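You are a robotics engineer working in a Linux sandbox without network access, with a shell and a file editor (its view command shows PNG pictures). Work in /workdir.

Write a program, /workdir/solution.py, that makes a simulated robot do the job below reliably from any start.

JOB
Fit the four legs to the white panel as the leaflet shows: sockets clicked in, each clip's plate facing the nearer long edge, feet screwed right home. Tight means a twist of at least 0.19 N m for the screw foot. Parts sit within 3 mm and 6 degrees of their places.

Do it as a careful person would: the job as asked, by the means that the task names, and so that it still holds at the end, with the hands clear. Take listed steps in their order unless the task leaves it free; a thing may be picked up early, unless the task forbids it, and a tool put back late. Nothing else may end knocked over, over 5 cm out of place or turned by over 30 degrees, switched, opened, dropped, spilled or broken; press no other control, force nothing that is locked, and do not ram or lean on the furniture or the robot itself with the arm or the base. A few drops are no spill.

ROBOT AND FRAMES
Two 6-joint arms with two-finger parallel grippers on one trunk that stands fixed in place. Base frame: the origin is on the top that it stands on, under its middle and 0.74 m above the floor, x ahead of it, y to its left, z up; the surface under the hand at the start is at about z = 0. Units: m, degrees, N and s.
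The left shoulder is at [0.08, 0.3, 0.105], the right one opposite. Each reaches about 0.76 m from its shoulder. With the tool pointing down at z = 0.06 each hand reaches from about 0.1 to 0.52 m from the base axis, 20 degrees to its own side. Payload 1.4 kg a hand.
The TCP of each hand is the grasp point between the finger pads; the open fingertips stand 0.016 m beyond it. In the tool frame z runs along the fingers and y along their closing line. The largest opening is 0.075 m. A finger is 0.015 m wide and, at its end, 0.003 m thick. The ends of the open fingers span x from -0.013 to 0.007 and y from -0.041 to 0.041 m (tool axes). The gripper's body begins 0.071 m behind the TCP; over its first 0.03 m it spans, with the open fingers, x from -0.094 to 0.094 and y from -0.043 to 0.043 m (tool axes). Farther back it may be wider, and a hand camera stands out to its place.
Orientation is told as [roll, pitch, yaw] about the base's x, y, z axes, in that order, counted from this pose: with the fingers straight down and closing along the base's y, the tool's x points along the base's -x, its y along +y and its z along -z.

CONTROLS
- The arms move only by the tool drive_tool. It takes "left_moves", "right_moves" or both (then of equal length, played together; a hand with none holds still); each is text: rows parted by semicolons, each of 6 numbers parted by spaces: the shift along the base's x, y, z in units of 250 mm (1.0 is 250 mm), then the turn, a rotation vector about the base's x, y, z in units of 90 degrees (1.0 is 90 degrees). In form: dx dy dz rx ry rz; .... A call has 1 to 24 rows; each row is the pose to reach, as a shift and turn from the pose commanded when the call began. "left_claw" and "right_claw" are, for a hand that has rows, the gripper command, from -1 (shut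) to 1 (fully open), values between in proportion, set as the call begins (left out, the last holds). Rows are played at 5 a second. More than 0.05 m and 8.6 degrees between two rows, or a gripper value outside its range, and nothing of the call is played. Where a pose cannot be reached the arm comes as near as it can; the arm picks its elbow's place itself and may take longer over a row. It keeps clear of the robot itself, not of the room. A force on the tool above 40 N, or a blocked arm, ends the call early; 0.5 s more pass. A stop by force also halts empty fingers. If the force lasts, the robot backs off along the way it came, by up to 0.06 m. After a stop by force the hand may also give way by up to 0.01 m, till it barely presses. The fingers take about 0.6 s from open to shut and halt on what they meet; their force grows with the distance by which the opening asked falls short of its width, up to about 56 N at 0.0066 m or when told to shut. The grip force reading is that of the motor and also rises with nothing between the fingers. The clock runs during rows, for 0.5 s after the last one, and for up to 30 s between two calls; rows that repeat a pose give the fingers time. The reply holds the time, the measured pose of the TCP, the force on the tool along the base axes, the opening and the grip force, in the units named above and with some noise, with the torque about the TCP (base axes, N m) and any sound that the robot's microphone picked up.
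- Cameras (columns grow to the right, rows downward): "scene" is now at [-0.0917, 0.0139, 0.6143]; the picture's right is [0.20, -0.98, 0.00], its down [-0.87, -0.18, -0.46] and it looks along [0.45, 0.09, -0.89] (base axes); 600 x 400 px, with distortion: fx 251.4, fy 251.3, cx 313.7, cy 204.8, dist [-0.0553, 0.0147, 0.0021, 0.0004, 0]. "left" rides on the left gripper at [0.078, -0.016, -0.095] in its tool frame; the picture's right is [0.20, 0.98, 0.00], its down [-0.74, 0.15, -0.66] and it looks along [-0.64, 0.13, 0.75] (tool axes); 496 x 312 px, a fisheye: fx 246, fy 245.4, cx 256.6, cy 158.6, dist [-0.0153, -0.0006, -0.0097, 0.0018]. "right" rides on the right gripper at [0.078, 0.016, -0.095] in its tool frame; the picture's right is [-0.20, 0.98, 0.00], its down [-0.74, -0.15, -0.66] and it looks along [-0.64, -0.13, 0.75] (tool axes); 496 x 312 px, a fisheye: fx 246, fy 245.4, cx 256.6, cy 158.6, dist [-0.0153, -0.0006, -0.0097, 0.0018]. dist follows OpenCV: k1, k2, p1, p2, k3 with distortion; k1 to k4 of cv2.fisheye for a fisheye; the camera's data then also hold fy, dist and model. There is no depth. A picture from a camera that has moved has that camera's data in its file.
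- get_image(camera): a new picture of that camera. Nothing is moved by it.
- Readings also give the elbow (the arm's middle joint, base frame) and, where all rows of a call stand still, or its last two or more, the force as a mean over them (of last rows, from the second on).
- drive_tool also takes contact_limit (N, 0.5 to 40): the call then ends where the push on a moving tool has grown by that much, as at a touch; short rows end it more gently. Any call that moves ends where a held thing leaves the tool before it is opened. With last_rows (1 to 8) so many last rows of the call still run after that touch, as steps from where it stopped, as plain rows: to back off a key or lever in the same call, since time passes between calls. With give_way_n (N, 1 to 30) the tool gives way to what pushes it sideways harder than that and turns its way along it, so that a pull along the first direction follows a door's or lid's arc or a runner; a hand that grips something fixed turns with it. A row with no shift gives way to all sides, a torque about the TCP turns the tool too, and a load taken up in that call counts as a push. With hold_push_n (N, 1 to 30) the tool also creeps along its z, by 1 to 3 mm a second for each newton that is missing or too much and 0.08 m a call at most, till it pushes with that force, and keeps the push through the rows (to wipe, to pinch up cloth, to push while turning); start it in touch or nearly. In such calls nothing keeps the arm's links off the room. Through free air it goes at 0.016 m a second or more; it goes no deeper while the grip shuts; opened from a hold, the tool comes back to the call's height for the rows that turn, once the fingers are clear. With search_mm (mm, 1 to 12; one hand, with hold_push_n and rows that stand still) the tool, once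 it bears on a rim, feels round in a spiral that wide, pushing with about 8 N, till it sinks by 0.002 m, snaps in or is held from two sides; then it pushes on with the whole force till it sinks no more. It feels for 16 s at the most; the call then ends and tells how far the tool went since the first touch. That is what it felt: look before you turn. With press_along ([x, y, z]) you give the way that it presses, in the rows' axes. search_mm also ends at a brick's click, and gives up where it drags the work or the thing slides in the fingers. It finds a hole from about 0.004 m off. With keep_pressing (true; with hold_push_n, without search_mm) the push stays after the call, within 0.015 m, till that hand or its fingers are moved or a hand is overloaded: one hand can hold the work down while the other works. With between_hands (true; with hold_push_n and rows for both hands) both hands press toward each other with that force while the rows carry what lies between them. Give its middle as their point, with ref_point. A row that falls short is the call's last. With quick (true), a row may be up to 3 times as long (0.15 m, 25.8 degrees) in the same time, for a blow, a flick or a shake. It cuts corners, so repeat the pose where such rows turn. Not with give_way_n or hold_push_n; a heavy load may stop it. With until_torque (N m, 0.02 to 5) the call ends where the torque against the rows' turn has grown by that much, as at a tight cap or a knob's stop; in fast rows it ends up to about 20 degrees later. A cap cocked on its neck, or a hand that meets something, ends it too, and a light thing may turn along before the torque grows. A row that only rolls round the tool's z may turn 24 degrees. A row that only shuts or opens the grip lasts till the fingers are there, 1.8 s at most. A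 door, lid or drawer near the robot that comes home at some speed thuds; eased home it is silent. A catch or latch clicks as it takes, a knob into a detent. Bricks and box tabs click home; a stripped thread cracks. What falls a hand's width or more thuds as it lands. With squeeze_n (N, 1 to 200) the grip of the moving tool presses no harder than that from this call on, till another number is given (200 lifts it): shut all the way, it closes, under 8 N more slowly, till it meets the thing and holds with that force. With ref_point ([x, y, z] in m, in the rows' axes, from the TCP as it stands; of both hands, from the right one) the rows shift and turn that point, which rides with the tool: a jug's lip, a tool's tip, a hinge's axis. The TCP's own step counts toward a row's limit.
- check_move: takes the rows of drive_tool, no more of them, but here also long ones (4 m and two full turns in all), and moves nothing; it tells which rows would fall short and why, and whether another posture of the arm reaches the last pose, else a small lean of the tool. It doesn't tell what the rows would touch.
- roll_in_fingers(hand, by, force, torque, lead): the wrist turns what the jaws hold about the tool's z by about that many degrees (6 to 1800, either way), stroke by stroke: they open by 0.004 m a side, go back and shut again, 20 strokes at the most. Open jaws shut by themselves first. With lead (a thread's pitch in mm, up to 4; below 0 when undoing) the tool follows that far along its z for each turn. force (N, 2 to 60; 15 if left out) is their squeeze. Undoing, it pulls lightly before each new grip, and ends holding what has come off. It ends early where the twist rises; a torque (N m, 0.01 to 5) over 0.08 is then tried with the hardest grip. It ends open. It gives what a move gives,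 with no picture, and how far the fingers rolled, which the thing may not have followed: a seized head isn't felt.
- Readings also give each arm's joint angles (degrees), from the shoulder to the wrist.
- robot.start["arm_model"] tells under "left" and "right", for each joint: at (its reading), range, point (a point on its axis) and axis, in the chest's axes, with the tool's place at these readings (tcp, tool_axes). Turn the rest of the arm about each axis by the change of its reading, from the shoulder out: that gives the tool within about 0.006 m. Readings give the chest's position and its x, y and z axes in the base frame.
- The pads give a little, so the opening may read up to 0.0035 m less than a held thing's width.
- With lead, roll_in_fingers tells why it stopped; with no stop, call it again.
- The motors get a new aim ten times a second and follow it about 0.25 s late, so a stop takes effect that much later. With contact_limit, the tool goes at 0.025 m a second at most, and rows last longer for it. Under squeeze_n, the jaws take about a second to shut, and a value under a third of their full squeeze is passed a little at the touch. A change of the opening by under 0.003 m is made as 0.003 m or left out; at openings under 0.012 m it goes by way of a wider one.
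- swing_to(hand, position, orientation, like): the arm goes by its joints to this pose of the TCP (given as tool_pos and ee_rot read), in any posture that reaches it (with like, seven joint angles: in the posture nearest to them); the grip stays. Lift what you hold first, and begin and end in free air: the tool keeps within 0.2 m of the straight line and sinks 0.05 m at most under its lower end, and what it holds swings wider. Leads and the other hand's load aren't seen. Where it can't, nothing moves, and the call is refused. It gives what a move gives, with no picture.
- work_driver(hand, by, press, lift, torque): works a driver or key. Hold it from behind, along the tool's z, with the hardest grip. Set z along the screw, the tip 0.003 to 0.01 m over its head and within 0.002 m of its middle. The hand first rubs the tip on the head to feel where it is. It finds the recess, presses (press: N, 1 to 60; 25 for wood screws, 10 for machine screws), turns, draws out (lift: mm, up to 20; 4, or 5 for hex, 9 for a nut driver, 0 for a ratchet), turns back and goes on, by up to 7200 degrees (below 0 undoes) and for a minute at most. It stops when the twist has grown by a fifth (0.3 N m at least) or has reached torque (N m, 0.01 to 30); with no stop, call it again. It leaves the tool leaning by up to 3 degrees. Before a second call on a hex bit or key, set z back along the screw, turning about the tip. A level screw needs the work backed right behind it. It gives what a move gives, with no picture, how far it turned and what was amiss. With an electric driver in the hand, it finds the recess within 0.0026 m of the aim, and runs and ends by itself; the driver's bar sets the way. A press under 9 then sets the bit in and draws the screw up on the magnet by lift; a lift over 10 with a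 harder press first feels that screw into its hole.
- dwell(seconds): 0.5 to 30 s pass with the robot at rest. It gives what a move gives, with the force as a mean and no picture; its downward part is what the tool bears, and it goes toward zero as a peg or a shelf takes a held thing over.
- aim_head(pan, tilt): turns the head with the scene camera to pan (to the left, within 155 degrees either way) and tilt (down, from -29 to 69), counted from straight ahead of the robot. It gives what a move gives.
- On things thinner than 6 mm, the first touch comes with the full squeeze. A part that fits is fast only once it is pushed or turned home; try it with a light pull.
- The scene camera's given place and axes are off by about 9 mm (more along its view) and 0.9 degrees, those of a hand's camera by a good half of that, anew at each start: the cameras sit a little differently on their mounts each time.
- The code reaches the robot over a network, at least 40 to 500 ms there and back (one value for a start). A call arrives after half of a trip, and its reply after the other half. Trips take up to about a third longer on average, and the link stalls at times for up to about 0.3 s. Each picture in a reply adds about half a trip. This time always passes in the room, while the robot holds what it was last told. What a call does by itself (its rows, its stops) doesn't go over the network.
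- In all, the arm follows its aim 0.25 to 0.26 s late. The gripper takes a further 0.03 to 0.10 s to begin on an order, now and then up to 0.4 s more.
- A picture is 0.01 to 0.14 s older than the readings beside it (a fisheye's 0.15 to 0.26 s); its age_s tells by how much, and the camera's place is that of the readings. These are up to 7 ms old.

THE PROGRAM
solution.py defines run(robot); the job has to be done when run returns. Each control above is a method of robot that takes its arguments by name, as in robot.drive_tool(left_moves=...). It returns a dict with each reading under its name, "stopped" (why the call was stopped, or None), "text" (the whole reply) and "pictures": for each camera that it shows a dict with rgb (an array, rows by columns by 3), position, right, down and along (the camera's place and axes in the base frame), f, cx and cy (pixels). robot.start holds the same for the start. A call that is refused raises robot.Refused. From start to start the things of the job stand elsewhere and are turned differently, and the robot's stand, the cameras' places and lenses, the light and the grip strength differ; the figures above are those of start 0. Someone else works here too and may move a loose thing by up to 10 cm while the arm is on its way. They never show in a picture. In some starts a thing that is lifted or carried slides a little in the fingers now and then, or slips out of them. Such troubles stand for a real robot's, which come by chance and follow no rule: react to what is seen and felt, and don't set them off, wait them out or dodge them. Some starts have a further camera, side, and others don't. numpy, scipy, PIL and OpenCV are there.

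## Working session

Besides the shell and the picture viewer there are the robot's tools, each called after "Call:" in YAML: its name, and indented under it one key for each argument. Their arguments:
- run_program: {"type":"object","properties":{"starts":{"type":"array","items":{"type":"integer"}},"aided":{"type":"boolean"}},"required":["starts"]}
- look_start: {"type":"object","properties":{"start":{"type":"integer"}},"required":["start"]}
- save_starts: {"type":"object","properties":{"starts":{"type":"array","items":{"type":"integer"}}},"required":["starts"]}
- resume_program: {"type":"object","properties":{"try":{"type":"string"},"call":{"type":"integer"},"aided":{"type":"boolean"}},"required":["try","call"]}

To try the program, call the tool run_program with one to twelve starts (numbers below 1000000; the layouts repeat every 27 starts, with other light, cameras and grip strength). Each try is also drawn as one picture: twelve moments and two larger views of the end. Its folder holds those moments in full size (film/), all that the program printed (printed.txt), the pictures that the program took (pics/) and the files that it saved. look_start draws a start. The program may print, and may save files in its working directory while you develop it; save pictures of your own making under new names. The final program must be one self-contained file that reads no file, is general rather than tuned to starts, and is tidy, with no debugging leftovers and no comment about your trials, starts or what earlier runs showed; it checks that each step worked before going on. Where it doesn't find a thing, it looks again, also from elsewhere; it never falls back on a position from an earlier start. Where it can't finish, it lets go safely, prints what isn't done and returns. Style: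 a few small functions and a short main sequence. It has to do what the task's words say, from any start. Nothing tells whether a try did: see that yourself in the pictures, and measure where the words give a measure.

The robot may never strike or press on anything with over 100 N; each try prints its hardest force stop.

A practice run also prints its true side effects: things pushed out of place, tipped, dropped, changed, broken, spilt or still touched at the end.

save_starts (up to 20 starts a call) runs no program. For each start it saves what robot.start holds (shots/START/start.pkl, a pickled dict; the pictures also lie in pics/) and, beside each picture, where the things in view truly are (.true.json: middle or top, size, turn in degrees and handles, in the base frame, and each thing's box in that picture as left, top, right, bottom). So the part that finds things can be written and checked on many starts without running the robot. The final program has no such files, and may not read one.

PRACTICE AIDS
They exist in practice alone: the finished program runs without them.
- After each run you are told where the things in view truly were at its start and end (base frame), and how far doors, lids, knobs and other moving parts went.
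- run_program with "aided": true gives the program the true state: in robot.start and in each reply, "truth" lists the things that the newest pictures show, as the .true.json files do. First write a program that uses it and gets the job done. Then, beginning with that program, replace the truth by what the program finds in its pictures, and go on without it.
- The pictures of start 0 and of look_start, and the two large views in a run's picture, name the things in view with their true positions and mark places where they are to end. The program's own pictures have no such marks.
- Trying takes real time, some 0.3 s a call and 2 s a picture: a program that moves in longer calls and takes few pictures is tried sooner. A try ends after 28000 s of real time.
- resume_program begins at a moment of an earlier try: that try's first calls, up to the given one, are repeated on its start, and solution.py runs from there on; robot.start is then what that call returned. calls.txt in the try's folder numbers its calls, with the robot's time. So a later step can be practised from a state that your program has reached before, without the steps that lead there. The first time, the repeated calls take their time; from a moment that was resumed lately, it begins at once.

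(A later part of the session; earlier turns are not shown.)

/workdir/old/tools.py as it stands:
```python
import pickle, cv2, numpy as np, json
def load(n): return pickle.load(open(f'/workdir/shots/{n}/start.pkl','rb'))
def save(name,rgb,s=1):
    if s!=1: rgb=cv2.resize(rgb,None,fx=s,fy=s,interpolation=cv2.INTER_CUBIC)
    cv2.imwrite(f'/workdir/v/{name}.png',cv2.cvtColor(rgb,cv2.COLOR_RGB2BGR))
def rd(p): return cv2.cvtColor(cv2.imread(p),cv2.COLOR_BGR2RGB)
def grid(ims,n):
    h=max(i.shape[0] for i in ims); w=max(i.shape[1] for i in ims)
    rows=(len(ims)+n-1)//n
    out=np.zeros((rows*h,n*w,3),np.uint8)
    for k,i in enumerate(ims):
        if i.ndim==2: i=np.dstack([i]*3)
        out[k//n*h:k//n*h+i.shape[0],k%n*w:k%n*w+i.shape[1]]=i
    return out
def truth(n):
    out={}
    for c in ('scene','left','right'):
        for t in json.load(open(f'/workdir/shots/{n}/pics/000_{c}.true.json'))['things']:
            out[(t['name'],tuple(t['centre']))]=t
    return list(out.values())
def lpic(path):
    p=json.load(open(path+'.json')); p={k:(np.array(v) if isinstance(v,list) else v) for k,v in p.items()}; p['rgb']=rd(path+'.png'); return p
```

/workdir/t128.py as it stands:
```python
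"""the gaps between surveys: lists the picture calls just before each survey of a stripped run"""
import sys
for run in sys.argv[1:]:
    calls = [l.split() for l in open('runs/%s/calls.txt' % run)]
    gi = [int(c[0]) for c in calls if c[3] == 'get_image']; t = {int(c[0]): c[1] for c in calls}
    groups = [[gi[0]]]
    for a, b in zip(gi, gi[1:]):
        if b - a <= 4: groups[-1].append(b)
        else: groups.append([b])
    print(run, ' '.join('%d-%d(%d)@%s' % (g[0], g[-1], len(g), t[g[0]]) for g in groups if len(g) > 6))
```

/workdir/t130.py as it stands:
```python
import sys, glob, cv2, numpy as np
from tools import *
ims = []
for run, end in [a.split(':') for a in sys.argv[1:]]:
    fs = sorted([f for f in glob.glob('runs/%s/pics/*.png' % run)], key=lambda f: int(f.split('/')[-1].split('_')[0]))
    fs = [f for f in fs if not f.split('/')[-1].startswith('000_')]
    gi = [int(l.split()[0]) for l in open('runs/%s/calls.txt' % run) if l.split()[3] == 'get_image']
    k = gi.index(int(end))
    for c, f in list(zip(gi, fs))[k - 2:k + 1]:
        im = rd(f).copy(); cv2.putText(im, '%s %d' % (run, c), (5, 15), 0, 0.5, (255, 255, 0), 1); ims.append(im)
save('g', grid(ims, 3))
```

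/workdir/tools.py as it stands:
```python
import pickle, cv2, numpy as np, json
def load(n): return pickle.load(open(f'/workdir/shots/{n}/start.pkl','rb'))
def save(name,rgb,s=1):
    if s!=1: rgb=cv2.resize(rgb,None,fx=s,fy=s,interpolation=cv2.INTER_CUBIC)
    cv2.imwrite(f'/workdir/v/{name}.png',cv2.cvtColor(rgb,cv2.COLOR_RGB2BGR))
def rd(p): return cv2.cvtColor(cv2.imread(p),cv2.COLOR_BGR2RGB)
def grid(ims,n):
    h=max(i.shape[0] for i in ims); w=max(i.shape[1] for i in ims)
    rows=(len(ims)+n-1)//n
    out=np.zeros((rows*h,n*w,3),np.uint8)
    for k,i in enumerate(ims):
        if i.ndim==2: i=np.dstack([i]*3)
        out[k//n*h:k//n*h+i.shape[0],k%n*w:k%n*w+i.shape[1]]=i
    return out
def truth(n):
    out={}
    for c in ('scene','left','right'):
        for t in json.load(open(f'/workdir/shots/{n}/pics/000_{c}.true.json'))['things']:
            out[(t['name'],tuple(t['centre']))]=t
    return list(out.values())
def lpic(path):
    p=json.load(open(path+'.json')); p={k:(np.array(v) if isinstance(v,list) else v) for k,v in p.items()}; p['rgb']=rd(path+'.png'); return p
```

Call:
run_program:
  starts: [477,478,479,480,481,482,483,484,485,486,487,488]
  aided: false

```text
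start 477: the program ran to its end; ended at 2150 s after 1667 calls; force stops 0; side effects: none; picture: runs/075_start477/film.png
truly, at the start (base frame, m): leg tube middle [0.087, 0.67, 0.048], turned 141.0 degrees; plinth clip middle [0.331, -0.039, 0.035], turned -22.0 degrees; leg tube middle [0.413, 0.797, 0.048], turned -116.0 degrees; plinth clip middle [0.259, -0.12, 0.035], turned -90.0 degrees; leg tube middle [0.24, 0.772, 0.048], turned -102.0 degrees; plinth clip middle [0.296, -0.186, 0.038], turned -63.0 degrees; leg tube middle [0.494, 0.493, 0.048], turned -9.0 degrees; plinth clip middle [0.259, -0.27, 0.035], turned -90.0 degrees; leg socket middle [0.225, 0.392, 0.022], turned -135.0 degrees; screw foot middle [0.388, -0.376, 0.019], turned 84.0 degrees; leg socket middle [0.265, 0.52, 0.034], turned -90.0 degrees; screw foot middle [0.424, -0.158, 0.019], turned -113.0 degrees; leg socket middle [0.172, 0.552, 0.02], turned 127.0 degrees; screw foot middle [0.455, 0.013, 0.019], turned -42.0 degrees; leg socket middle [0.265, 0.67, 0.034], turned -90.0 degrees; screw foot middle [0.102, 0.03, 0.019], turned -38.0 degrees
truly, at the end (base frame, m): leg tube middle [0.265, 0.1, 0.07], turned 55.0 degrees; plinth clip middle [0.411, 0.3, 0.055], turned 89.0 degrees; leg tube middle [0.265, 0.3, 0.07], turned -132.0 degrees; plinth clip middle [0.259, 0.3, 0.055], turned -92.0 degrees; leg tube middle [0.405, 0.1, 0.07], turned -162.0 degrees; plinth clip middle [0.258, 0.1, 0.055], turned -90.0 degrees; leg tube middle [0.405, 0.3, 0.07], turned -40.0 degrees; plinth clip middle [0.412, 0.1, 0.055], turned 91.0 degrees; leg socket middle [0.405, 0.1, 0.026], turned -70.0 degrees; screw foot middle [0.265, 0.1, 0.114], turned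 -164.0 degrees; leg socket middle [0.265, 0.3, 0.026], turned -139.0 degrees; screw foot middle [0.405, 0.1, 0.114], turned -64.0 degrees; leg socket middle [0.405, 0.3, 0.026], turned 52.0 degrees; screw foot middle [0.405, 0.3, 0.114], turned -13.0 degrees; leg socket middle [0.265, 0.1, 0.026], turned 169.0 degrees; screw foot middle [0.265, 0.3, 0.114], turned 121.0 degrees
All four legs are fitted.

start 478: the program ran to its end; ended at 2763 s after 1752 calls; force stops 0; side effects: none; picture: runs/075_start478/film.png
truly, at the start (base frame, m): leg tube middle [0.447, 0.491, 0.048], turned -123.0 degrees; plinth clip middle [0.382, -0.023, 0.035], turned 115.0 degrees; leg tube middle [0.355, 0.57, 0.048], turned -90.0 degrees; plinth clip middle [0.259, -0.07, 0.035], turned -90.0 degrees; leg tube middle [0.121, 0.439, 0.048], turned 42.0 degrees; plinth clip middle [0.259, -0.145, 0.035], turned -90.0 degrees; leg tube middle [0.142, 0.578, 0.048], turned 159.0 degrees; plinth clip middle [0.333, -0.217, 0.035], turned 81.0 degrees; leg socket middle [0.207, 0.462, 0.022], turned -13.0 degrees; screw foot middle [0.089, 0.083, 0.019], turned 73.0 degrees; leg socket middle [0.265, 0.57, 0.034], turned -90.0 degrees; screw foot middle [0.11, -0.176, 0.019], turned -20.0 degrees; leg socket middle [0.265, 0.645, 0.034], turned -90.0 degrees; screw foot middle [0.467, 0.041, 0.019], turned 81.0 degrees; leg socket middle [0.274, 0.789, 0.02], turned -145.0 degrees; screw foot middle [0.164, -0.08, 0.019], turned -86.0 degrees
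truly, at the end (base frame, m): leg tube middle [0.265, 0.15, 0.07], turned -155.0 degrees; plinth clip middle [0.411, 0.35, 0.055], turned 89.0 degrees; leg tube middle [0.405, 0.35, 0.07], turned -87.0 degrees; plinth clip middle [0.258, 0.35, 0.055], turned -90.0 degrees; leg tube middle [0.265, 0.35, 0.071], turned -4.0 degrees; plinth clip middle [0.259, 0.15, 0.055], turned -91.0 degrees; leg tube middle [0.405, 0.15, 0.07], turned 94.0 degrees; plinth clip middle [0.411, 0.15, 0.055], turned 90.0 degrees; leg socket middle [0.405, 0.15, 0.026], turned -101.0 degrees; screw foot middle [0.405, 0.15, 0.114], turned -143.0 degrees; leg socket middle [0.265, 0.15, 0.026], turned 145.0 degrees; screw foot middle [0.265, 0.35, 0.114], turned 146.0 degrees; leg socket middle [0.265, 0.35, 0.026], turned -133.0 degrees; screw foot middle [0.265, 0.15, 0.114], turned 117.0 degrees; leg socket middle [0.405, 0.35, 0.026], turned 88.0 degrees; screw foot middle [0.405, 0.35, 0.114], turned 37.0 degrees
All four legs are fitted.

start 479: the program ran to its end; ended at 2151 s after 1728 calls; force stops 0; side effects: none; picture: runs/075_start479/film.png
truly, at the start (base frame, m): leg tube middle [0.216, 0.331, 0.048], turned -8.0 degrees; plinth clip middle [0.259, -0.095, 0.035], turned -90.0 degrees; leg tube middle [0.411, 0.411, 0.048], turned 6.0 degrees; plinth clip middle [0.259, -0.17, 0.035], turned -90.0 degrees; leg tube middle [0.335, 0.713, 0.048], turned 110.0 degrees; plinth clip middle [0.259, -0.245, 0.035], turned -90.0 degrees; leg tube middle [0.411, 0.645, 0.048], turned -113.0 degrees; plinth clip middle [0.321, -0.307, 0.035], turned 180.0 degrees; leg socket middle [0.307, 0.351, 0.033], turned 130.0 degrees; screw foot middle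 [0.371, -0.016, 0.019], turned 99.0 degrees; leg socket middle [0.171, 0.469, 0.02], turned -106.0 degrees; screw foot middle [0.223, -0.388, 0.019], turned -67.0 degrees; leg socket middle [0.17, 0.579, 0.02], turned 116.0 degrees; screw foot middle [0.429, -0.342, 0.019], turned 52.0 degrees; leg socket middle [0.232, 0.682, 0.021], turned -176.0 degrees; screw foot middle [0.151, -0.107, 0.019], turned -12.0 degrees
truly, at the end (base frame, m): leg tube middle [0.265, 0.25, 0.071], turned -23.0 degrees; plinth clip middle [0.258, 0.25, 0.055], turned -91.0 degrees; leg tube middle [0.265, 0.05, 0.07], turned -27.0 degrees; plinth clip middle [0.259, 0.05, 0.055], turned -90.0 degrees; leg tube middle [0.405, 0.05, 0.07], turned 43.0 degrees; plinth clip middle [0.412, 0.25, 0.055], turned 89.0 degrees; leg tube middle [0.405, 0.25, 0.071], turned -171.0 degrees; plinth clip middle [0.412, 0.05, 0.055], turned 92.0 degrees; leg socket middle [0.265, 0.25, 0.026], turned 141.0 degrees; screw foot middle [0.265, 0.249, 0.114], turned -83.0 degrees; leg socket middle [0.405, 0.25, 0.026], turned 162.0 degrees; screw foot middle [0.405, 0.25, 0.114], turned 116.0 degrees; leg socket middle [0.265, 0.05, 0.026], turned -13.0 degrees; screw foot middle [0.405, 0.05, 0.114], turned 148.0 degrees; leg socket middle [0.405, 0.05, 0.026], turned 15.0 degrees; screw foot middle [0.265, 0.05, 0.114], turned 54.0 degrees
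All four legs are fitted.

start 480: the program ran to its end; ended at 2232 s after 1824 calls; force stops 0; side effects: none; picture: runs/075_start480/film.png
truly, at the start (base frame, m): leg tube middle [0.419, 0.579, 0.048], turned -65.0 degrees; plinth clip middle [0.209, -0.045, 0.035], turned -90.0 degrees; leg tube middle [0.112, 0.397, 0.048], turned 84.0 degrees; plinth clip middle [0.244, -0.116, 0.038], turned -149.0 degrees; leg tube middle [0.277, 0.727, 0.048], turned -31.0 degrees; plinth clip middle [0.209, -0.195, 0.035], turned -90.0 degrees; leg tube middle [0.217, 0.763, 0.048], turned 122.0 degrees; plinth clip middle [0.291, -0.268, 0.035], turned 66.0 degrees; leg socket middle [0.364, 0.412, 0.022], turned 80.0 degrees; screw foot middle [0.19, 0.032, 0.019], turned -75.0 degrees; leg socket middle [0.215, 0.52, 0.034], turned -90.0 degrees; screw foot middle [0.377, -0.244, 0.019], turned 61.0 degrees; leg socket middle [0.215, 0.595, 0.034], turned -90.0 degrees; leg socket middle [0.151, 0.675, 0.021], turned 60.0 degrees; screw foot middle [0.104, 0.005, 0.019], turned -105.0 degrees; leaflet middle [0.584, 0.287, 0.133], turned -73.0 degrees
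truly, at the end (base frame, m): leg tube middle [0.355, 0.3, 0.07], turned -52.0 degrees; plinth clip middle [0.209, 0.3, 0.055], turned -92.0 degrees; leg tube middle [0.215, 0.3, 0.07], turned 64.0 degrees; plinth clip middle [0.209, 0.1, 0.055], turned -92.0 degrees; leg tube middle [0.355, 0.1, 0.07], turned -79.0 degrees; plinth clip middle [0.361, 0.3, 0.055], turned 90.0 degrees; leg tube middle [0.215, 0.1, 0.07], turned -4.0 degrees; plinth clip middle [0.361, 0.099, 0.055], turned 88.0 degrees; leg socket middle [0.355, 0.1, 0.026], turned -5.0 degrees; screw foot middle [0.355, 0.1, 0.114], turned -66.0 degrees; leg socket middle [0.215, 0.1, 0.026], turned 159.0 degrees; screw foot middle [0.215, 0.1, 0.114], turned 114.0 degrees; leg socket middle [0.355, 0.3, 0.026], turned -163.0 degrees; screw foot middle [0.215, 0.3, 0.114], turned -24.0 degrees; leg socket middle [0.215, 0.3, 0.026], turned -107.0 degrees; screw foot middle [0.355, 0.3, 0.114], turned 28.0 degrees
All four legs are fitted.

start 481: the program ran to its end; ended at 2185 s after 1750 calls; force stops 0; side effects: none; picture: runs/075_start481/film.png
truly, at the start (base frame, m): leg tube middle [0.551, 0.442, 0.048], turned 93.0 degrees; plinth clip middle [0.259, 0.005, 0.035], turned -90.0 degrees; leg tube middle [0.168, 0.509, 0.048], turned 114.0 degrees; plinth clip middle [0.261, -0.069, 0.035], turned -87.0 degrees; leg tube middle [0.386, 0.436, 0.048], turned -42.0 degrees; plinth clip middle [0.278, -0.136, 0.038], turned 155.0 degrees; leg tube middle [0.564, 0.716, 0.048], turned -162.0 degrees; plinth clip middle [0.317, -0.211, 0.035], turned -82.0 degrees; leg socket middle [0.265, 0.495, 0.034], turned -90.0 degrees; screw foot middle [0.448, -0.104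, 0.019], turned 22.0 degrees; leg socket middle [0.192, 0.603, 0.02], turned 168.0 degrees; screw foot middle [0.305, 0.083, 0.02], turned -27.0 degrees; leg socket middle [0.193, 0.695, 0.02], turned -127.0 degrees; screw foot middle [0.479, 0.038, 0.019], turned 141.0 degrees; leg socket middle [0.316, 0.811, 0.02], turned 119.0 degrees; screw foot middle [0.102, 0.045, 0.019], turned 33.0 degrees
truly, at the end (base frame, m): leg tube middle [0.265, 0.15, 0.07], turned 64.0 degrees; plinth clip middle [0.259, 0.35, 0.055], turned -93.0 degrees; leg tube middle [0.405, 0.15, 0.07], turned 58.0 degrees; plinth clip middle [0.412, 0.35, 0.055], turned 88.0 degrees; leg tube middle [0.405, 0.35, 0.07], turned -20.0 degrees; plinth clip middle [0.258, 0.15, 0.055], turned -89.0 degrees; leg tube middle [0.265, 0.35, 0.07], turned -99.0 degrees; plinth clip middle [0.412, 0.15, 0.055], turned 89.0 degrees; leg socket middle [0.265, 0.35, 0.026], turned -122.0 degrees; screw foot middle [0.405, 0.35, 0.114], turned 104.0 degrees; leg socket middle [0.405, 0.35, 0.026], turned 72.0 degrees; screw foot middle [0.265, 0.15, 0.114], turned -6.0 degrees; leg socket middle [0.265, 0.15, 0.026], turned 105.0 degrees; screw foot middle [0.265, 0.35, 0.114], turned 140.0 degrees; leg socket middle [0.405, 0.15, 0.026], turned 9.0 degrees; screw foot middle [0.405, 0.15, 0.114], turned -163.0 degrees
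Looking again, as a foot is no longer where it was.
Looking again, as the fingers met something at a foot.
All four legs are fitted.

start 482: the program ran to its end; ended at 2231 s after 1775 calls; force stops 0; side effects: none; picture: runs/075_start482/film.png
truly, at the start (base frame, m): leg tube middle [0.459, 0.35, 0.048], turned 72.0 degrees; plinth clip middle [0.259, -0.095, 0.035], turned -90.0 degrees; leg tube middle [0.301, 0.341, 0.048], turned -77.0 degrees; plinth clip middle [0.232, -0.161, 0.036], turned 14.0 degrees; leg tube middle [0.179, 0.303, 0.048], turned -105.0 degrees; plinth clip middle [0.259, -0.245, 0.035], turned -90.0 degrees; leg tube middle [0.499, 0.52, 0.048], turned -35.0 degrees; plinth clip middle [0.259, -0.32, 0.035], turned -90.0 degrees; screw foot middle [0.553, -0.151, 0.019], turned 28.0 degrees; leg socket middle [0.16, 0.502, 0.02], turned 137.0 degrees; screw foot middle [0.192, -0.021, 0.019], turned -1.0 degrees; leg socket middle [0.171, 0.592, 0.02], turned 105.0 degrees; screw foot middle [0.234, -0.402, 0.019], turned 141.0 degrees; leg socket middle [0.209, 0.688, 0.02], turned 83.0 degrees; screw foot middle [0.06, -0.122, 0.019], turned -77.0 degrees; leaflet middle [0.603, 0.223, 0.133], turned -90.0 degrees
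truly, at the end (base frame, m): leg tube middle [0.405, 0.25, 0.07], turned 65.0 degrees; plinth clip middle [0.258, 0.25, 0.055], turned -90.0 degrees; leg tube middle [0.265, 0.05, 0.071], turned -74.0 degrees; plinth clip middle [0.259, 0.05, 0.055], turned -90.0 degrees; leg tube middle [0.265, 0.25, 0.071], turned -122.0 degrees; plinth clip middle [0.411, 0.25, 0.055], turned 89.0 degrees; leg tube middle [0.405, 0.05, 0.07], turned -97.0 degrees; plinth clip middle [0.411, 0.05, 0.055], turned 89.0 degrees; leg socket middle [0.405, 0.05, 0.026], turned 37.0 degrees; screw foot middle [0.405, 0.05, 0.114], turned 66.0 degrees; leg socket middle [0.265, 0.25, 0.026], turned 60.0 degrees; screw foot middle [0.265, 0.05, 0.114], turned 105.0 degrees; leg socket middle [0.265, 0.05, 0.026], turned -35.0 degrees; screw foot middle [0.265, 0.25, 0.114], turned 4.0 degrees; leg socket middle [0.405, 0.25, 0.026], turned -15.0 degrees; screw foot middle [0.405, 0.25, 0.114], turned 36.0 degrees
All four legs are fitted.

start 483: the program ran to its end; ended at 2382 s after 1644 calls; force stops 0; side effects: none; picture: runs/075_start483/film.png
truly, at the start (base frame, m): leg tube middle [0.527, 0.322, 0.048], turned 89.0 degrees; plinth clip middle [0.26, -0.147, 0.035], turned -95.0 degrees; leg tube middle [0.121, 0.159, 0.048], turned 11.0 degrees; plinth clip middle [0.259, -0.22, 0.035], turned -90.0 degrees; leg tube middle [0.181, 0.652, 0.048], turned -176.0 degrees; plinth clip middle [0.328, -0.259, 0.035], turned -177.0 degrees; leg tube middle [0.087, 0.516, 0.048], turned 100.0 degrees; plinth clip middle [0.283, -0.395, 0.037], turned 177.0 degrees; leg socket middle [0.166, 0.332, 0.02], turned -84.0 degrees; screw foot middle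 [0.138, 0.026, 0.019], turned -53.0 degrees; leg socket middle [0.165, 0.451, 0.02], turned 168.0 degrees; screw foot middle [0.427, -0.068, 0.019], turned 48.0 degrees; leg socket middle [0.265, 0.495, 0.034], turned -90.0 degrees; screw foot middle [0.286, -0.468, 0.019], turned -158.0 degrees; leg socket middle [0.415, 0.516, 0.022], turned 101.0 degrees; screw foot middle [0.413, -0.386, 0.02], turned 91.0 degrees
truly, at the end (base frame, m): leg tube middle [0.265, 0.2, 0.071], turned 92.0 degrees; plinth clip middle [0.259, 0.2, 0.055], turned -88.0 degrees; leg tube middle [0.405, 0.0, 0.07], turned 33.0 degrees; plinth clip middle [0.258, 0.0, 0.055], turned -91.0 degrees; leg tube middle [0.405, 0.2, 0.07], turned 91.0 degrees; plinth clip middle [0.412, 0.0, 0.055], turned 90.0 degrees; leg tube middle [0.265, 0.0, 0.071], turned -11.0 degrees; plinth clip middle [0.411, 0.2, 0.055], turned 89.0 degrees; leg socket middle [0.405, 0.0, 0.026], turned -79.0 degrees; screw foot middle [0.405, 0.2, 0.114], turned 2.0 degrees; leg socket middle [0.405, 0.2, 0.026], turned 63.0 degrees; screw foot middle [0.265, 0.2, 0.114], turned 112.0 degrees; leg socket middle [0.265, 0.2, 0.026], turned -169.0 degrees; screw foot middle [0.264, 0.0, 0.115], turned -28.0 degrees; leg socket middle [0.265, 0.0, 0.026], turned 63.0 degrees; screw foot middle [0.405, 0.0, 0.114], turned 165.0 degrees
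All four legs are fitted.

start 484: the program ran to its end; ended at 2421 s after 1787 calls; force stops 0; side effects: none; picture: runs/075_start484/film.png
truly, at the start (base frame, m): leg tube middle [0.544, 0.535, 0.048], turned -147.0 degrees; plinth clip middle [0.259, -0.095, 0.035], turned -90.0 degrees; leg tube middle [0.112, 0.2, 0.048], turned -71.0 degrees; plinth clip middle [0.259, -0.17, 0.035], turned -90.0 degrees; leg tube middle [0.511, 0.375, 0.048], turned -62.0 degrees; plinth clip middle [0.315, -0.241, 0.035], turned 80.0 degrees; leg tube middle [0.393, 0.316, 0.048], turned -99.0 degrees; plinth clip middle [0.257, -0.319, 0.035], turned -84.0 degrees; leg socket middle [0.19, 0.386, 0.02], turned 109.0 degrees; screw foot middle [0.408, -0.059, 0.02], turned 168.0 degrees; leg socket middle [0.159, 0.48, 0.02], turned 63.0 degrees; screw foot middle [0.422, -0.211, 0.019], turned -161.0 degrees; leg socket middle [0.198, 0.598, 0.02], turned 61.0 degrees; screw foot middle [0.118, -0.053, 0.019], turned -53.0 degrees; leg socket middle [0.237, 0.695, 0.02], turned 53.0 degrees; screw foot middle [0.155, -0.218, 0.019], turned 169.0 degrees
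truly, at the end (base frame, m): leg tube middle [0.405, 0.05, 0.07], turned 151.0 degrees; plinth clip middle [0.259, 0.25, 0.055], turned -91.0 degrees; leg tube middle [0.265, 0.25, 0.07], turned 0.0 degrees; plinth clip middle [0.258, 0.05, 0.055], turned -91.0 degrees; leg tube middle [0.405, 0.25, 0.07], turned -40.0 degrees; plinth clip middle [0.411, 0.05, 0.055], turned 88.0 degrees; leg tube middle [0.265, 0.05, 0.07], turned -122.0 degrees; plinth clip middle [0.411, 0.25, 0.055], turned 90.0 degrees; leg socket middle [0.405, 0.05, 0.026], turned -3.0 degrees; screw foot middle [0.405, 0.05, 0.114], turned 153.0 degrees; leg socket middle [0.265, 0.05, 0.026], turned -67.0 degrees; screw foot middle [0.265, 0.05, 0.114], turned -73.0 degrees; leg socket middle [0.265, 0.25, 0.026], turned -30.0 degrees; screw foot middle [0.405, 0.25, 0.114], turned 80.0 degrees; leg socket middle [0.405, 0.25, 0.026], turned -45.0 degrees; screw foot middle [0.265, 0.25, 0.114], turned -14.0 degrees
Looking again, as the left arm was stopped on its way.
All four legs are fitted.

start 485: the program ran to its end; ended at 2107 s after 1682 calls; force stops 0; side effects: none; picture: runs/075_start485/film.png
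truly, at the start (base frame, m): leg tube middle [0.086, 0.595, 0.048], turned -95.0 degrees; plinth clip middle [0.259, -0.095, 0.035], turned -90.0 degrees; leg tube middle [0.092, 0.501, 0.048], turned 54.0 degrees; plinth clip middle [0.318, -0.167, 0.035], turned -49.0 degrees; leg tube middle [0.419, 0.534, 0.048], turned 33.0 degrees; plinth clip middle [0.259, -0.245, 0.035], turned -90.0 degrees; leg tube middle [0.46, 0.624, 0.048], turned 11.0 degrees; plinth clip middle [0.264, -0.335, 0.038], turned 45.0 degrees; leg socket middle [0.238, 0.328, 0.02], turned 84.0 degrees; screw foot middle [0.125, 0.085, 0.019], turned 126.0 degrees; leg socket middle [0.167, 0.473, 0.02], turned -155.0 degrees; screw foot middle [0.288, -0.019, 0.019], turned 79.0 degrees; leg socket middle [0.265, 0.545, 0.034], turned -90.0 degrees; screw foot middle [0.414, -0.277, 0.02], turned 90.0 degrees; leg socket middle [0.265, 0.62, 0.034], turned -90.0 degrees; screw foot middle [0.368, -0.426, 0.019], turned -122.0 degrees
truly, at the end (base frame, m): leg tube middle [0.265, 0.05, 0.07], turned 166.0 degrees; plinth clip middle [0.259, 0.25, 0.055], turned -89.0 degrees; leg tube middle [0.265, 0.25, 0.071], turned -19.0 degrees; plinth clip middle [0.258, 0.05, 0.055], turned -90.0 degrees; leg tube middle [0.405, 0.25, 0.07], turned 23.0 degrees; plinth clip middle [0.411, 0.25, 0.055], turned 89.0 degrees; leg tube middle [0.405, 0.05, 0.07], turned -34.0 degrees; plinth clip middle [0.412, 0.05, 0.055], turned 88.0 degrees; leg socket middle [0.405, 0.05, 0.026], turned -62.0 degrees; screw foot middle [0.405, 0.25, 0.114], turned -134.0 degrees; leg socket middle [0.405, 0.25, 0.026], turned 151.0 degrees; screw foot middle [0.265, 0.25, 0.114], turned 137.0 degrees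; leg socket middle [0.265, 0.05, 0.026], turned 159.0 degrees; screw foot middle [0.405, 0.05, 0.114], turned 156.0 degrees; leg socket middle [0.265, 0.25, 0.026], turned -161.0 degrees; screw foot middle [0.265, 0.05, 0.114], turned -1.0 degrees
All four legs are fitted.

start 486: the program ran to its end; ended at 2477 s after 2026 calls; force stops 0; side effects: none; picture: runs/075_start486/film.png
truly, at the start (base frame, m): leg tube middle [0.125, 0.189, 0.048], turned -131.0 degrees; plinth clip middle [0.259, -0.095, 0.035], turned -90.0 degrees; leg tube middle [0.393, 0.677, 0.048], turned 156.0 degrees; plinth clip middle [0.262, -0.171, 0.035], turned -80.0 degrees; leg tube middle [0.189, 0.696, 0.048], turned 146.0 degrees; plinth clip middle [0.259, -0.245, 0.035], turned -90.0 degrees; leg tube middle [0.482, 0.544, 0.048], turned 68.0 degrees; plinth clip middle [0.287, -0.333, 0.038], turned 174.0 degrees; leg socket middle [0.293, 0.329, 0.02], turned -53.0 degrees; screw foot middle [0.409, -0.085, 0.02], turned 80.0 degrees; screw foot middle [0.209, -0.016, 0.019], turned 143.0 degrees; leg socket middle [0.357, 0.473, 0.034], turned 44.0 degrees; screw foot middle [0.435, -0.28, 0.019], turned 100.0 degrees; leg socket middle [0.265, 0.62, 0.034], turned -90.0 degrees; screw foot middle [0.369, -0.441, 0.019], turned -101.0 degrees; leaflet middle [0.641, 0.038, 0.133], turned -105.0 degrees
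truly, at the end (base frame, m): leg tube middle [0.265, 0.25, 0.07], turned -113.0 degrees; plinth clip middle [0.259, 0.25, 0.055], turned -91.0 degrees; leg tube middle [0.405, 0.05, 0.071], turned 104.0 degrees; plinth clip middle [0.259, 0.05, 0.055], turned -88.0 degrees; leg tube middle [0.265, 0.05, 0.071], turned 63.0 degrees; plinth clip middle [0.412, 0.25, 0.055], turned 90.0 degrees; leg tube middle [0.405, 0.25, 0.071], turned 70.0 degrees; plinth clip middle [0.412, 0.051, 0.055], turned 91.0 degrees; leg socket middle [0.405, 0.05, 0.026], turned -163.0 degrees; screw foot middle [0.405, 0.25, 0.114], turned 135.0 degrees; leg socket middle [0.405, 0.25, 0.026], turned 82.0 degrees; screw foot middle [0.405, 0.05, 0.114], turned 172.0 degrees; leg socket middle [0.265, 0.25, 0.026], turned -11.0 degrees; screw foot middle [0.265, 0.05, 0.114], turned -170.0 degrees; leg socket middle [0.265, 0.05, 0.026], turned 160.0 degrees; screw foot middle [0.265, 0.25, 0.114], turned -147.0 degrees
Looking again, as the fingers met something at a socket.
Looking again, as the fingers met something at a socket.
Looking again, as the fingers missed a foot.
All four legs are fitted.

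start 487: the program ran to its end; ended at 2372 s after 1771 calls; force stops 0; side effects: none; picture: runs/075_start487/film.png
truly, at the start (base frame, m): leg tube middle [0.365, 0.413, 0.048], turned 115.0 degrees; plinth clip middle [0.209, -0.045, 0.035], turned -90.0 degrees; leg tube middle [0.036, 0.451, 0.048], turned 155.0 degrees; plinth clip middle [0.209, -0.122, 0.035], turned -95.0 degrees; leg tube middle [0.41, 0.733, 0.048], turned -107.0 degrees; plinth clip middle [0.286, -0.103, 0.035], turned 51.0 degrees; leg tube middle [0.034, 0.535, 0.048], turned -38.0 degrees; plinth clip middle [0.228, -0.202, 0.039], turned -92.0 degrees; leg socket middle [0.215, 0.445, 0.034], turned -90.0 degrees; screw foot middle [0.178, 0.029, 0.019], turned 92.0 degrees; leg socket middle [0.215, 0.52, 0.034], turned -90.0 degrees; screw foot middle [0.505, -0.023, 0.019], turned -2.0 degrees; leg socket middle [0.136, 0.652, 0.02], turned -175.0 degrees; screw foot middle [0.408, -0.22, 0.019], turned 113.0 degrees; leg socket middle [0.217, 0.75, 0.02], turned 136.0 degrees; screw foot middle [0.099, -0.091, 0.019], turned -165.0 degrees
truly, at the end (base frame, m): leg tube middle [0.355, 0.3, 0.07], turned 105.0 degrees; plinth clip middle [0.209, 0.1, 0.055], turned -89.0 degrees; leg tube middle [0.355, 0.1, 0.07], turned 29.0 degrees; plinth clip middle [0.209, 0.3, 0.055], turned -92.0 degrees; leg tube middle [0.215, 0.3, 0.07], turned -128.0 degrees; plinth clip middle [0.361, 0.3, 0.055], turned 89.0 degrees; leg tube middle [0.215, 0.1, 0.07], turned -152.0 degrees; plinth clip middle [0.361, 0.1, 0.055], turned 91.0 degrees; leg socket middle [0.355, 0.3, 0.026], turned -153.0 degrees; screw foot middle [0.215, 0.3, 0.114], turned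 -142.0 degrees; leg socket middle [0.215, 0.1, 0.026], turned 151.0 degrees; screw foot middle [0.355, 0.3, 0.114], turned 27.0 degrees; leg socket middle [0.355, 0.1, 0.026], turned 60.0 degrees; screw foot middle [0.215, 0.1, 0.114], turned -154.0 degrees; leg socket middle [0.215, 0.3, 0.026], turned 78.0 degrees; screw foot middle [0.355, 0.1, 0.114], turned -60.0 degrees
All four legs are fitted.

start 488: the program ran to its end; ended at 2990 s after 1779 calls; force stops 1, the hardest at 40 N; side effects: none; picture: runs/075_start488/film.png
truly, at the start (base frame, m): leg tube middle [0.428, 0.298, 0.048], turned 135.0 degrees; plinth clip middle [0.282, -0.154, 0.039], turned -47.0 degrees; leg tube middle [0.265, 0.266, 0.048], turned -169.0 degrees; plinth clip middle [0.259, -0.22, 0.035], turned -90.0 degrees; leg tube middle [0.339, 0.628, 0.048], turned 139.0 degrees; plinth clip middle [0.259, -0.295, 0.035], turned -90.0 degrees; leg tube middle [0.417, 0.519, 0.048], turned -153.0 degrees; plinth clip middle [0.243, -0.367, 0.038], turned 66.0 degrees; leg socket middle [0.194, 0.376, 0.02], turned -50.0 degrees; screw foot middle [0.099, 0.07, 0.019], turned 176.0 degrees; leg socket middle [0.157, 0.47, 0.02], turned 157.0 degrees; screw foot middle [0.183, -0.448, 0.019], turned -111.0 degrees; leg socket middle [0.265, 0.495, 0.034], turned -90.0 degrees; screw foot middle [0.375, -0.436, 0.019], turned -88.0 degrees; leg socket middle [0.264, 0.662, 0.02], turned 140.0 degrees; screw foot middle [0.418, -0.3, 0.019], turned -53.0 degrees
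truly, at the end (base frame, m): leg tube middle [0.405, 0.2, 0.07], turned 154.0 degrees; plinth clip middle [0.259, 0.0, 0.055], turned -90.0 degrees; leg tube middle [0.405, 0.0, 0.07], turned -178.0 degrees; plinth clip middle [0.411, 0.2, 0.055], turned 89.0 degrees; leg tube middle [0.265, 0.0, 0.07], turned 87.0 degrees; plinth clip middle [0.412, 0.0, 0.055], turned 89.0 degrees; leg tube middle [0.264, 0.2, 0.07], turned -177.0 degrees; plinth clip middle [0.259, 0.2, 0.055], turned -91.0 degrees; leg socket middle [0.265, 0.0, 0.026], turned 176.0 degrees; screw foot middle [0.405, 0.2, 0.114], turned -45.0 degrees; leg socket middle [0.405, 0.2, 0.026], turned 55.0 degrees; screw foot middle [0.264, 0.2, 0.114], turned 135.0 degrees; leg socket middle [0.265, 0.2, 0.026], turned -176.0 degrees; screw foot middle [0.265, 0.0, 0.114], turned 37.0 degrees; leg socket middle [0.405, 0.0, 0.026], turned -10.0 degrees; screw foot middle [0.405, 0.0, 0.114], turned 17.0 degrees
All four legs are fitted.
```

```bash
cd /workdir && cmp solution.py old/solution_073_final.py && echo same; python t128.py 075_start481 075_start484 075_start486; for r in 484 488; do grep -n "swing_to" runs/075_start$r/calls.txt | tr '\n' ';'; echo; done
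```

```text
same
075_start481 6-38(12)@7.5 44-68(9)@46.0 79-121(15)@88.1 127-157(11)@137.4 847-892(16)@853.2 898-928(11)@904.0 1474-1519(16)@1784.8 1525-1552(10)@1836.0
075_start484 6-38(12)@8.6 45-69(9)@62.0 80-125(16)@109.6 131-161(11)@167.6 200-245(16)@277.8 251-281(11)@336.1
075_start486 6-38(12)@7.5 45-69(9)@54.0 80-122(15)@94.8 128-158(11)@143.4 336-381(16)@374.0 387-420(12)@424.4 445-484(14)@516.5 490-520(11)@561.2 1535-1580(16)@1763.6 1586-1629(15)@1813.8
190:190 263.4 s swing_to;
252:252 419.9 s swing_to;
```

View /workdir/runs/075_start486/film.png

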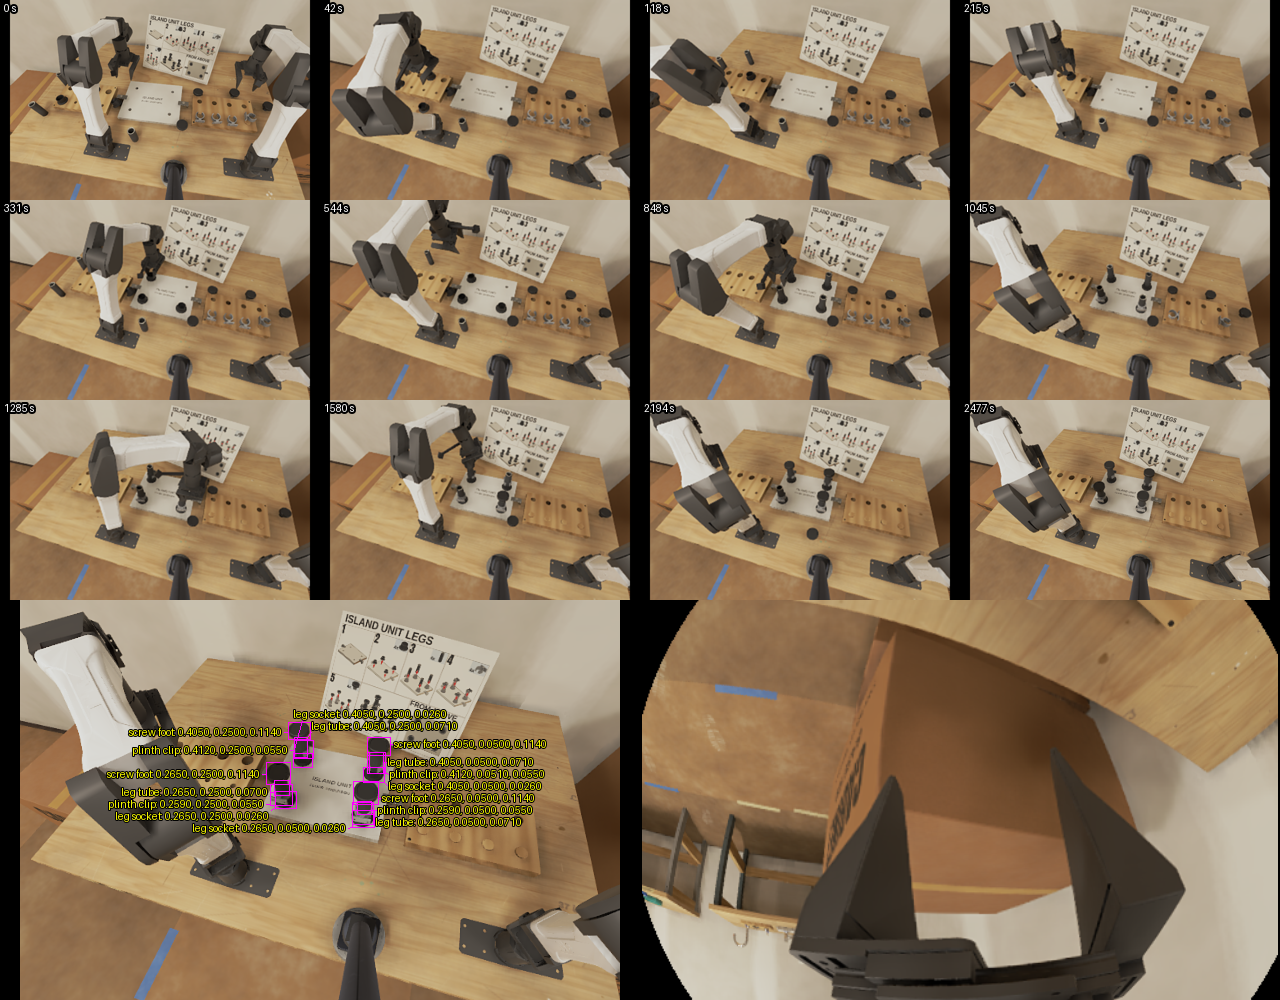

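```bash
cd /workdir && awk '$1>=170 && $1<=201' runs/075_start484/calls.txt | tr '\n' ';'; echo; python t130.py 075_start484:200 075_start481:1474 075_start486:336 075_start486:1535; ls runs/075_start484/pics | sed -n 110,135p | tr '\n' ' '
```

```text
170 243.0 s drive_tool;171 243.9 s drive_tool;172 244.1 s get_image;173 246.8 s drive_tool;174 247.7 s drive_tool;175 248.6 s drive_tool;176 249.5 s drive_tool;177 250.4 s drive_tool;178 251.4 s drive_tool;179 252.3 s drive_tool;180 253.2 s drive_tool;181 254.1 s drive_tool;182 255.0 s drive_tool;183 256.6 s drive_tool;184 257.6 s drive_tool;185 258.5 s drive_tool;186 259.3 s drive_tool;187 260.3 s drive_tool;188 260.5 s get_image;189 262.5 s drive_tool;190 263.4 s swing_to;191 264.3 s drive_tool;192 265.5 s drive_tool;193 266.4 s drive_tool;194 267.2 s drive_tool;195 268.2 s drive_tool;196 269.5 s drive_tool;197 275.0 s drive_tool;198 276.7 s drive_tool;199 277.6 s drive_tool;200 277.8 s get_image;201 279.4 s drive_tool;
133_left.png 137_left.json 137_left.png 140_left.json 140_left.png 1420_left.json 1420_left.png 1423_left.json 1423_left.png 1433_left.json 1433_left.png 1436_left.json 1436_left.png 1439_left.json 1439_left.png 143_left.json 143_left.png 1455_left.json 1455_left.png 1458_left.json 1458_left.png 147_left.json 147_left.png 1482_left.json 1482_left.png 154_right.json 
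```

View /workdir/v/g.png

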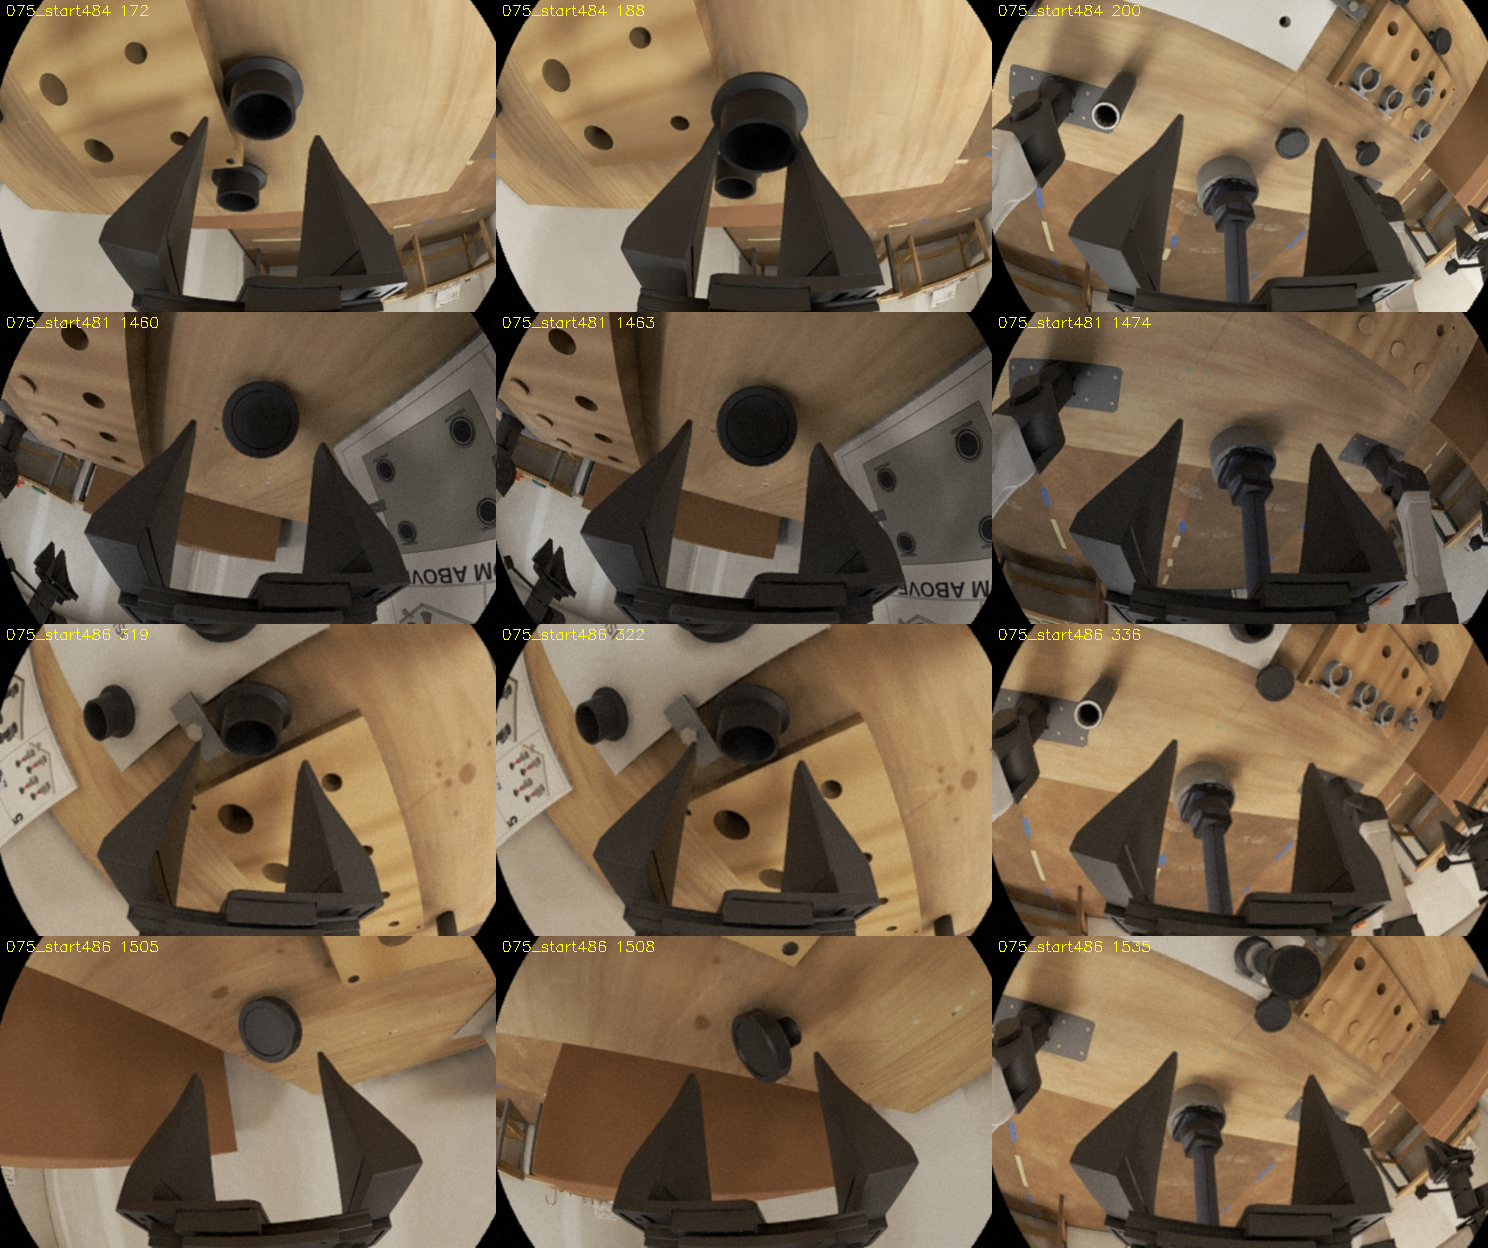

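```bash
cd /workdir && cmp solution.py old/solution_073_final.py && python -c "import solution" && echo final-ok; for d in runs/06[0-9]_* runs/07[0-1]_*; do echo "${d%%_*}"; done | uniq -c | tr '\n' ';'; echo; for d in runs/06[1-7]_start*; do if [ -f $d/log.txt ] && ! grep -q " | " $d/log.txt; then echo "$d $(wc -l < $d/calls.txt) calls: $(tail -1 $d/printed.txt 2>/dev/null | cut -c1-80)"; fi; done; for d in runs/0[0-5]*_start* runs/060_start*; do if [ -f $d/log.txt ] && ! grep -q " | " $d/log.txt && [ $(wc -l < $d/calls.txt) -gt 900 ]; then echo "$d $(wc -l < $d/calls.txt) calls: $(tail -1 $d/printed.txt 2>/dev/null | cut -c1-80)"; fi; done
```

```text
final-ok
      1 runs/060;      1 runs/061;     12 runs/062;      1 runs/063;     12 runs/064;     12 runs/065;      1 runs/066;      1 runs/067;     12 runs/068;     10 runs/069;     12 runs/070;     12 runs/071;
runs/061_start408 820 calls: 
runs/033_start5 1247 calls: CRASH Failed('the hand was stopped while it turned a foot')
runs/034_start5 1270 calls: CRASH Failed("a pose is out of the left arm's reach")
runs/035_start5 1326 calls: 
runs/036_start5 1312 calls: 
runs/037_start5 1442 calls: 
runs/043_start206 1994 calls: 0.014 [([0.185, -0.303, 0.019], 58)] [[0.186, 0.452, 0.215], [0.165, -0.249, 0.0
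runs/045_start313 1181 calls: CRASH AttributeError("'NoneType' object has no attribute 'pose'")
runs/046_start313 1112 calls: 37 6 [7, 1.0] twist 0.215 [13 25 17 21 25 17 18 20 28] F [ 2.5 -0.5 31.1] c -53/
runs/047_start313 1582 calls: 
runs/049_start344 1380 calls: 
runs/053_start344 1427 calls: 
runs/054_start348 1652 calls: 
runs/057_start371 1638 calls: 
runs/058_start371 1133 calls: 
runs/060_start411 1125 calls: 
```

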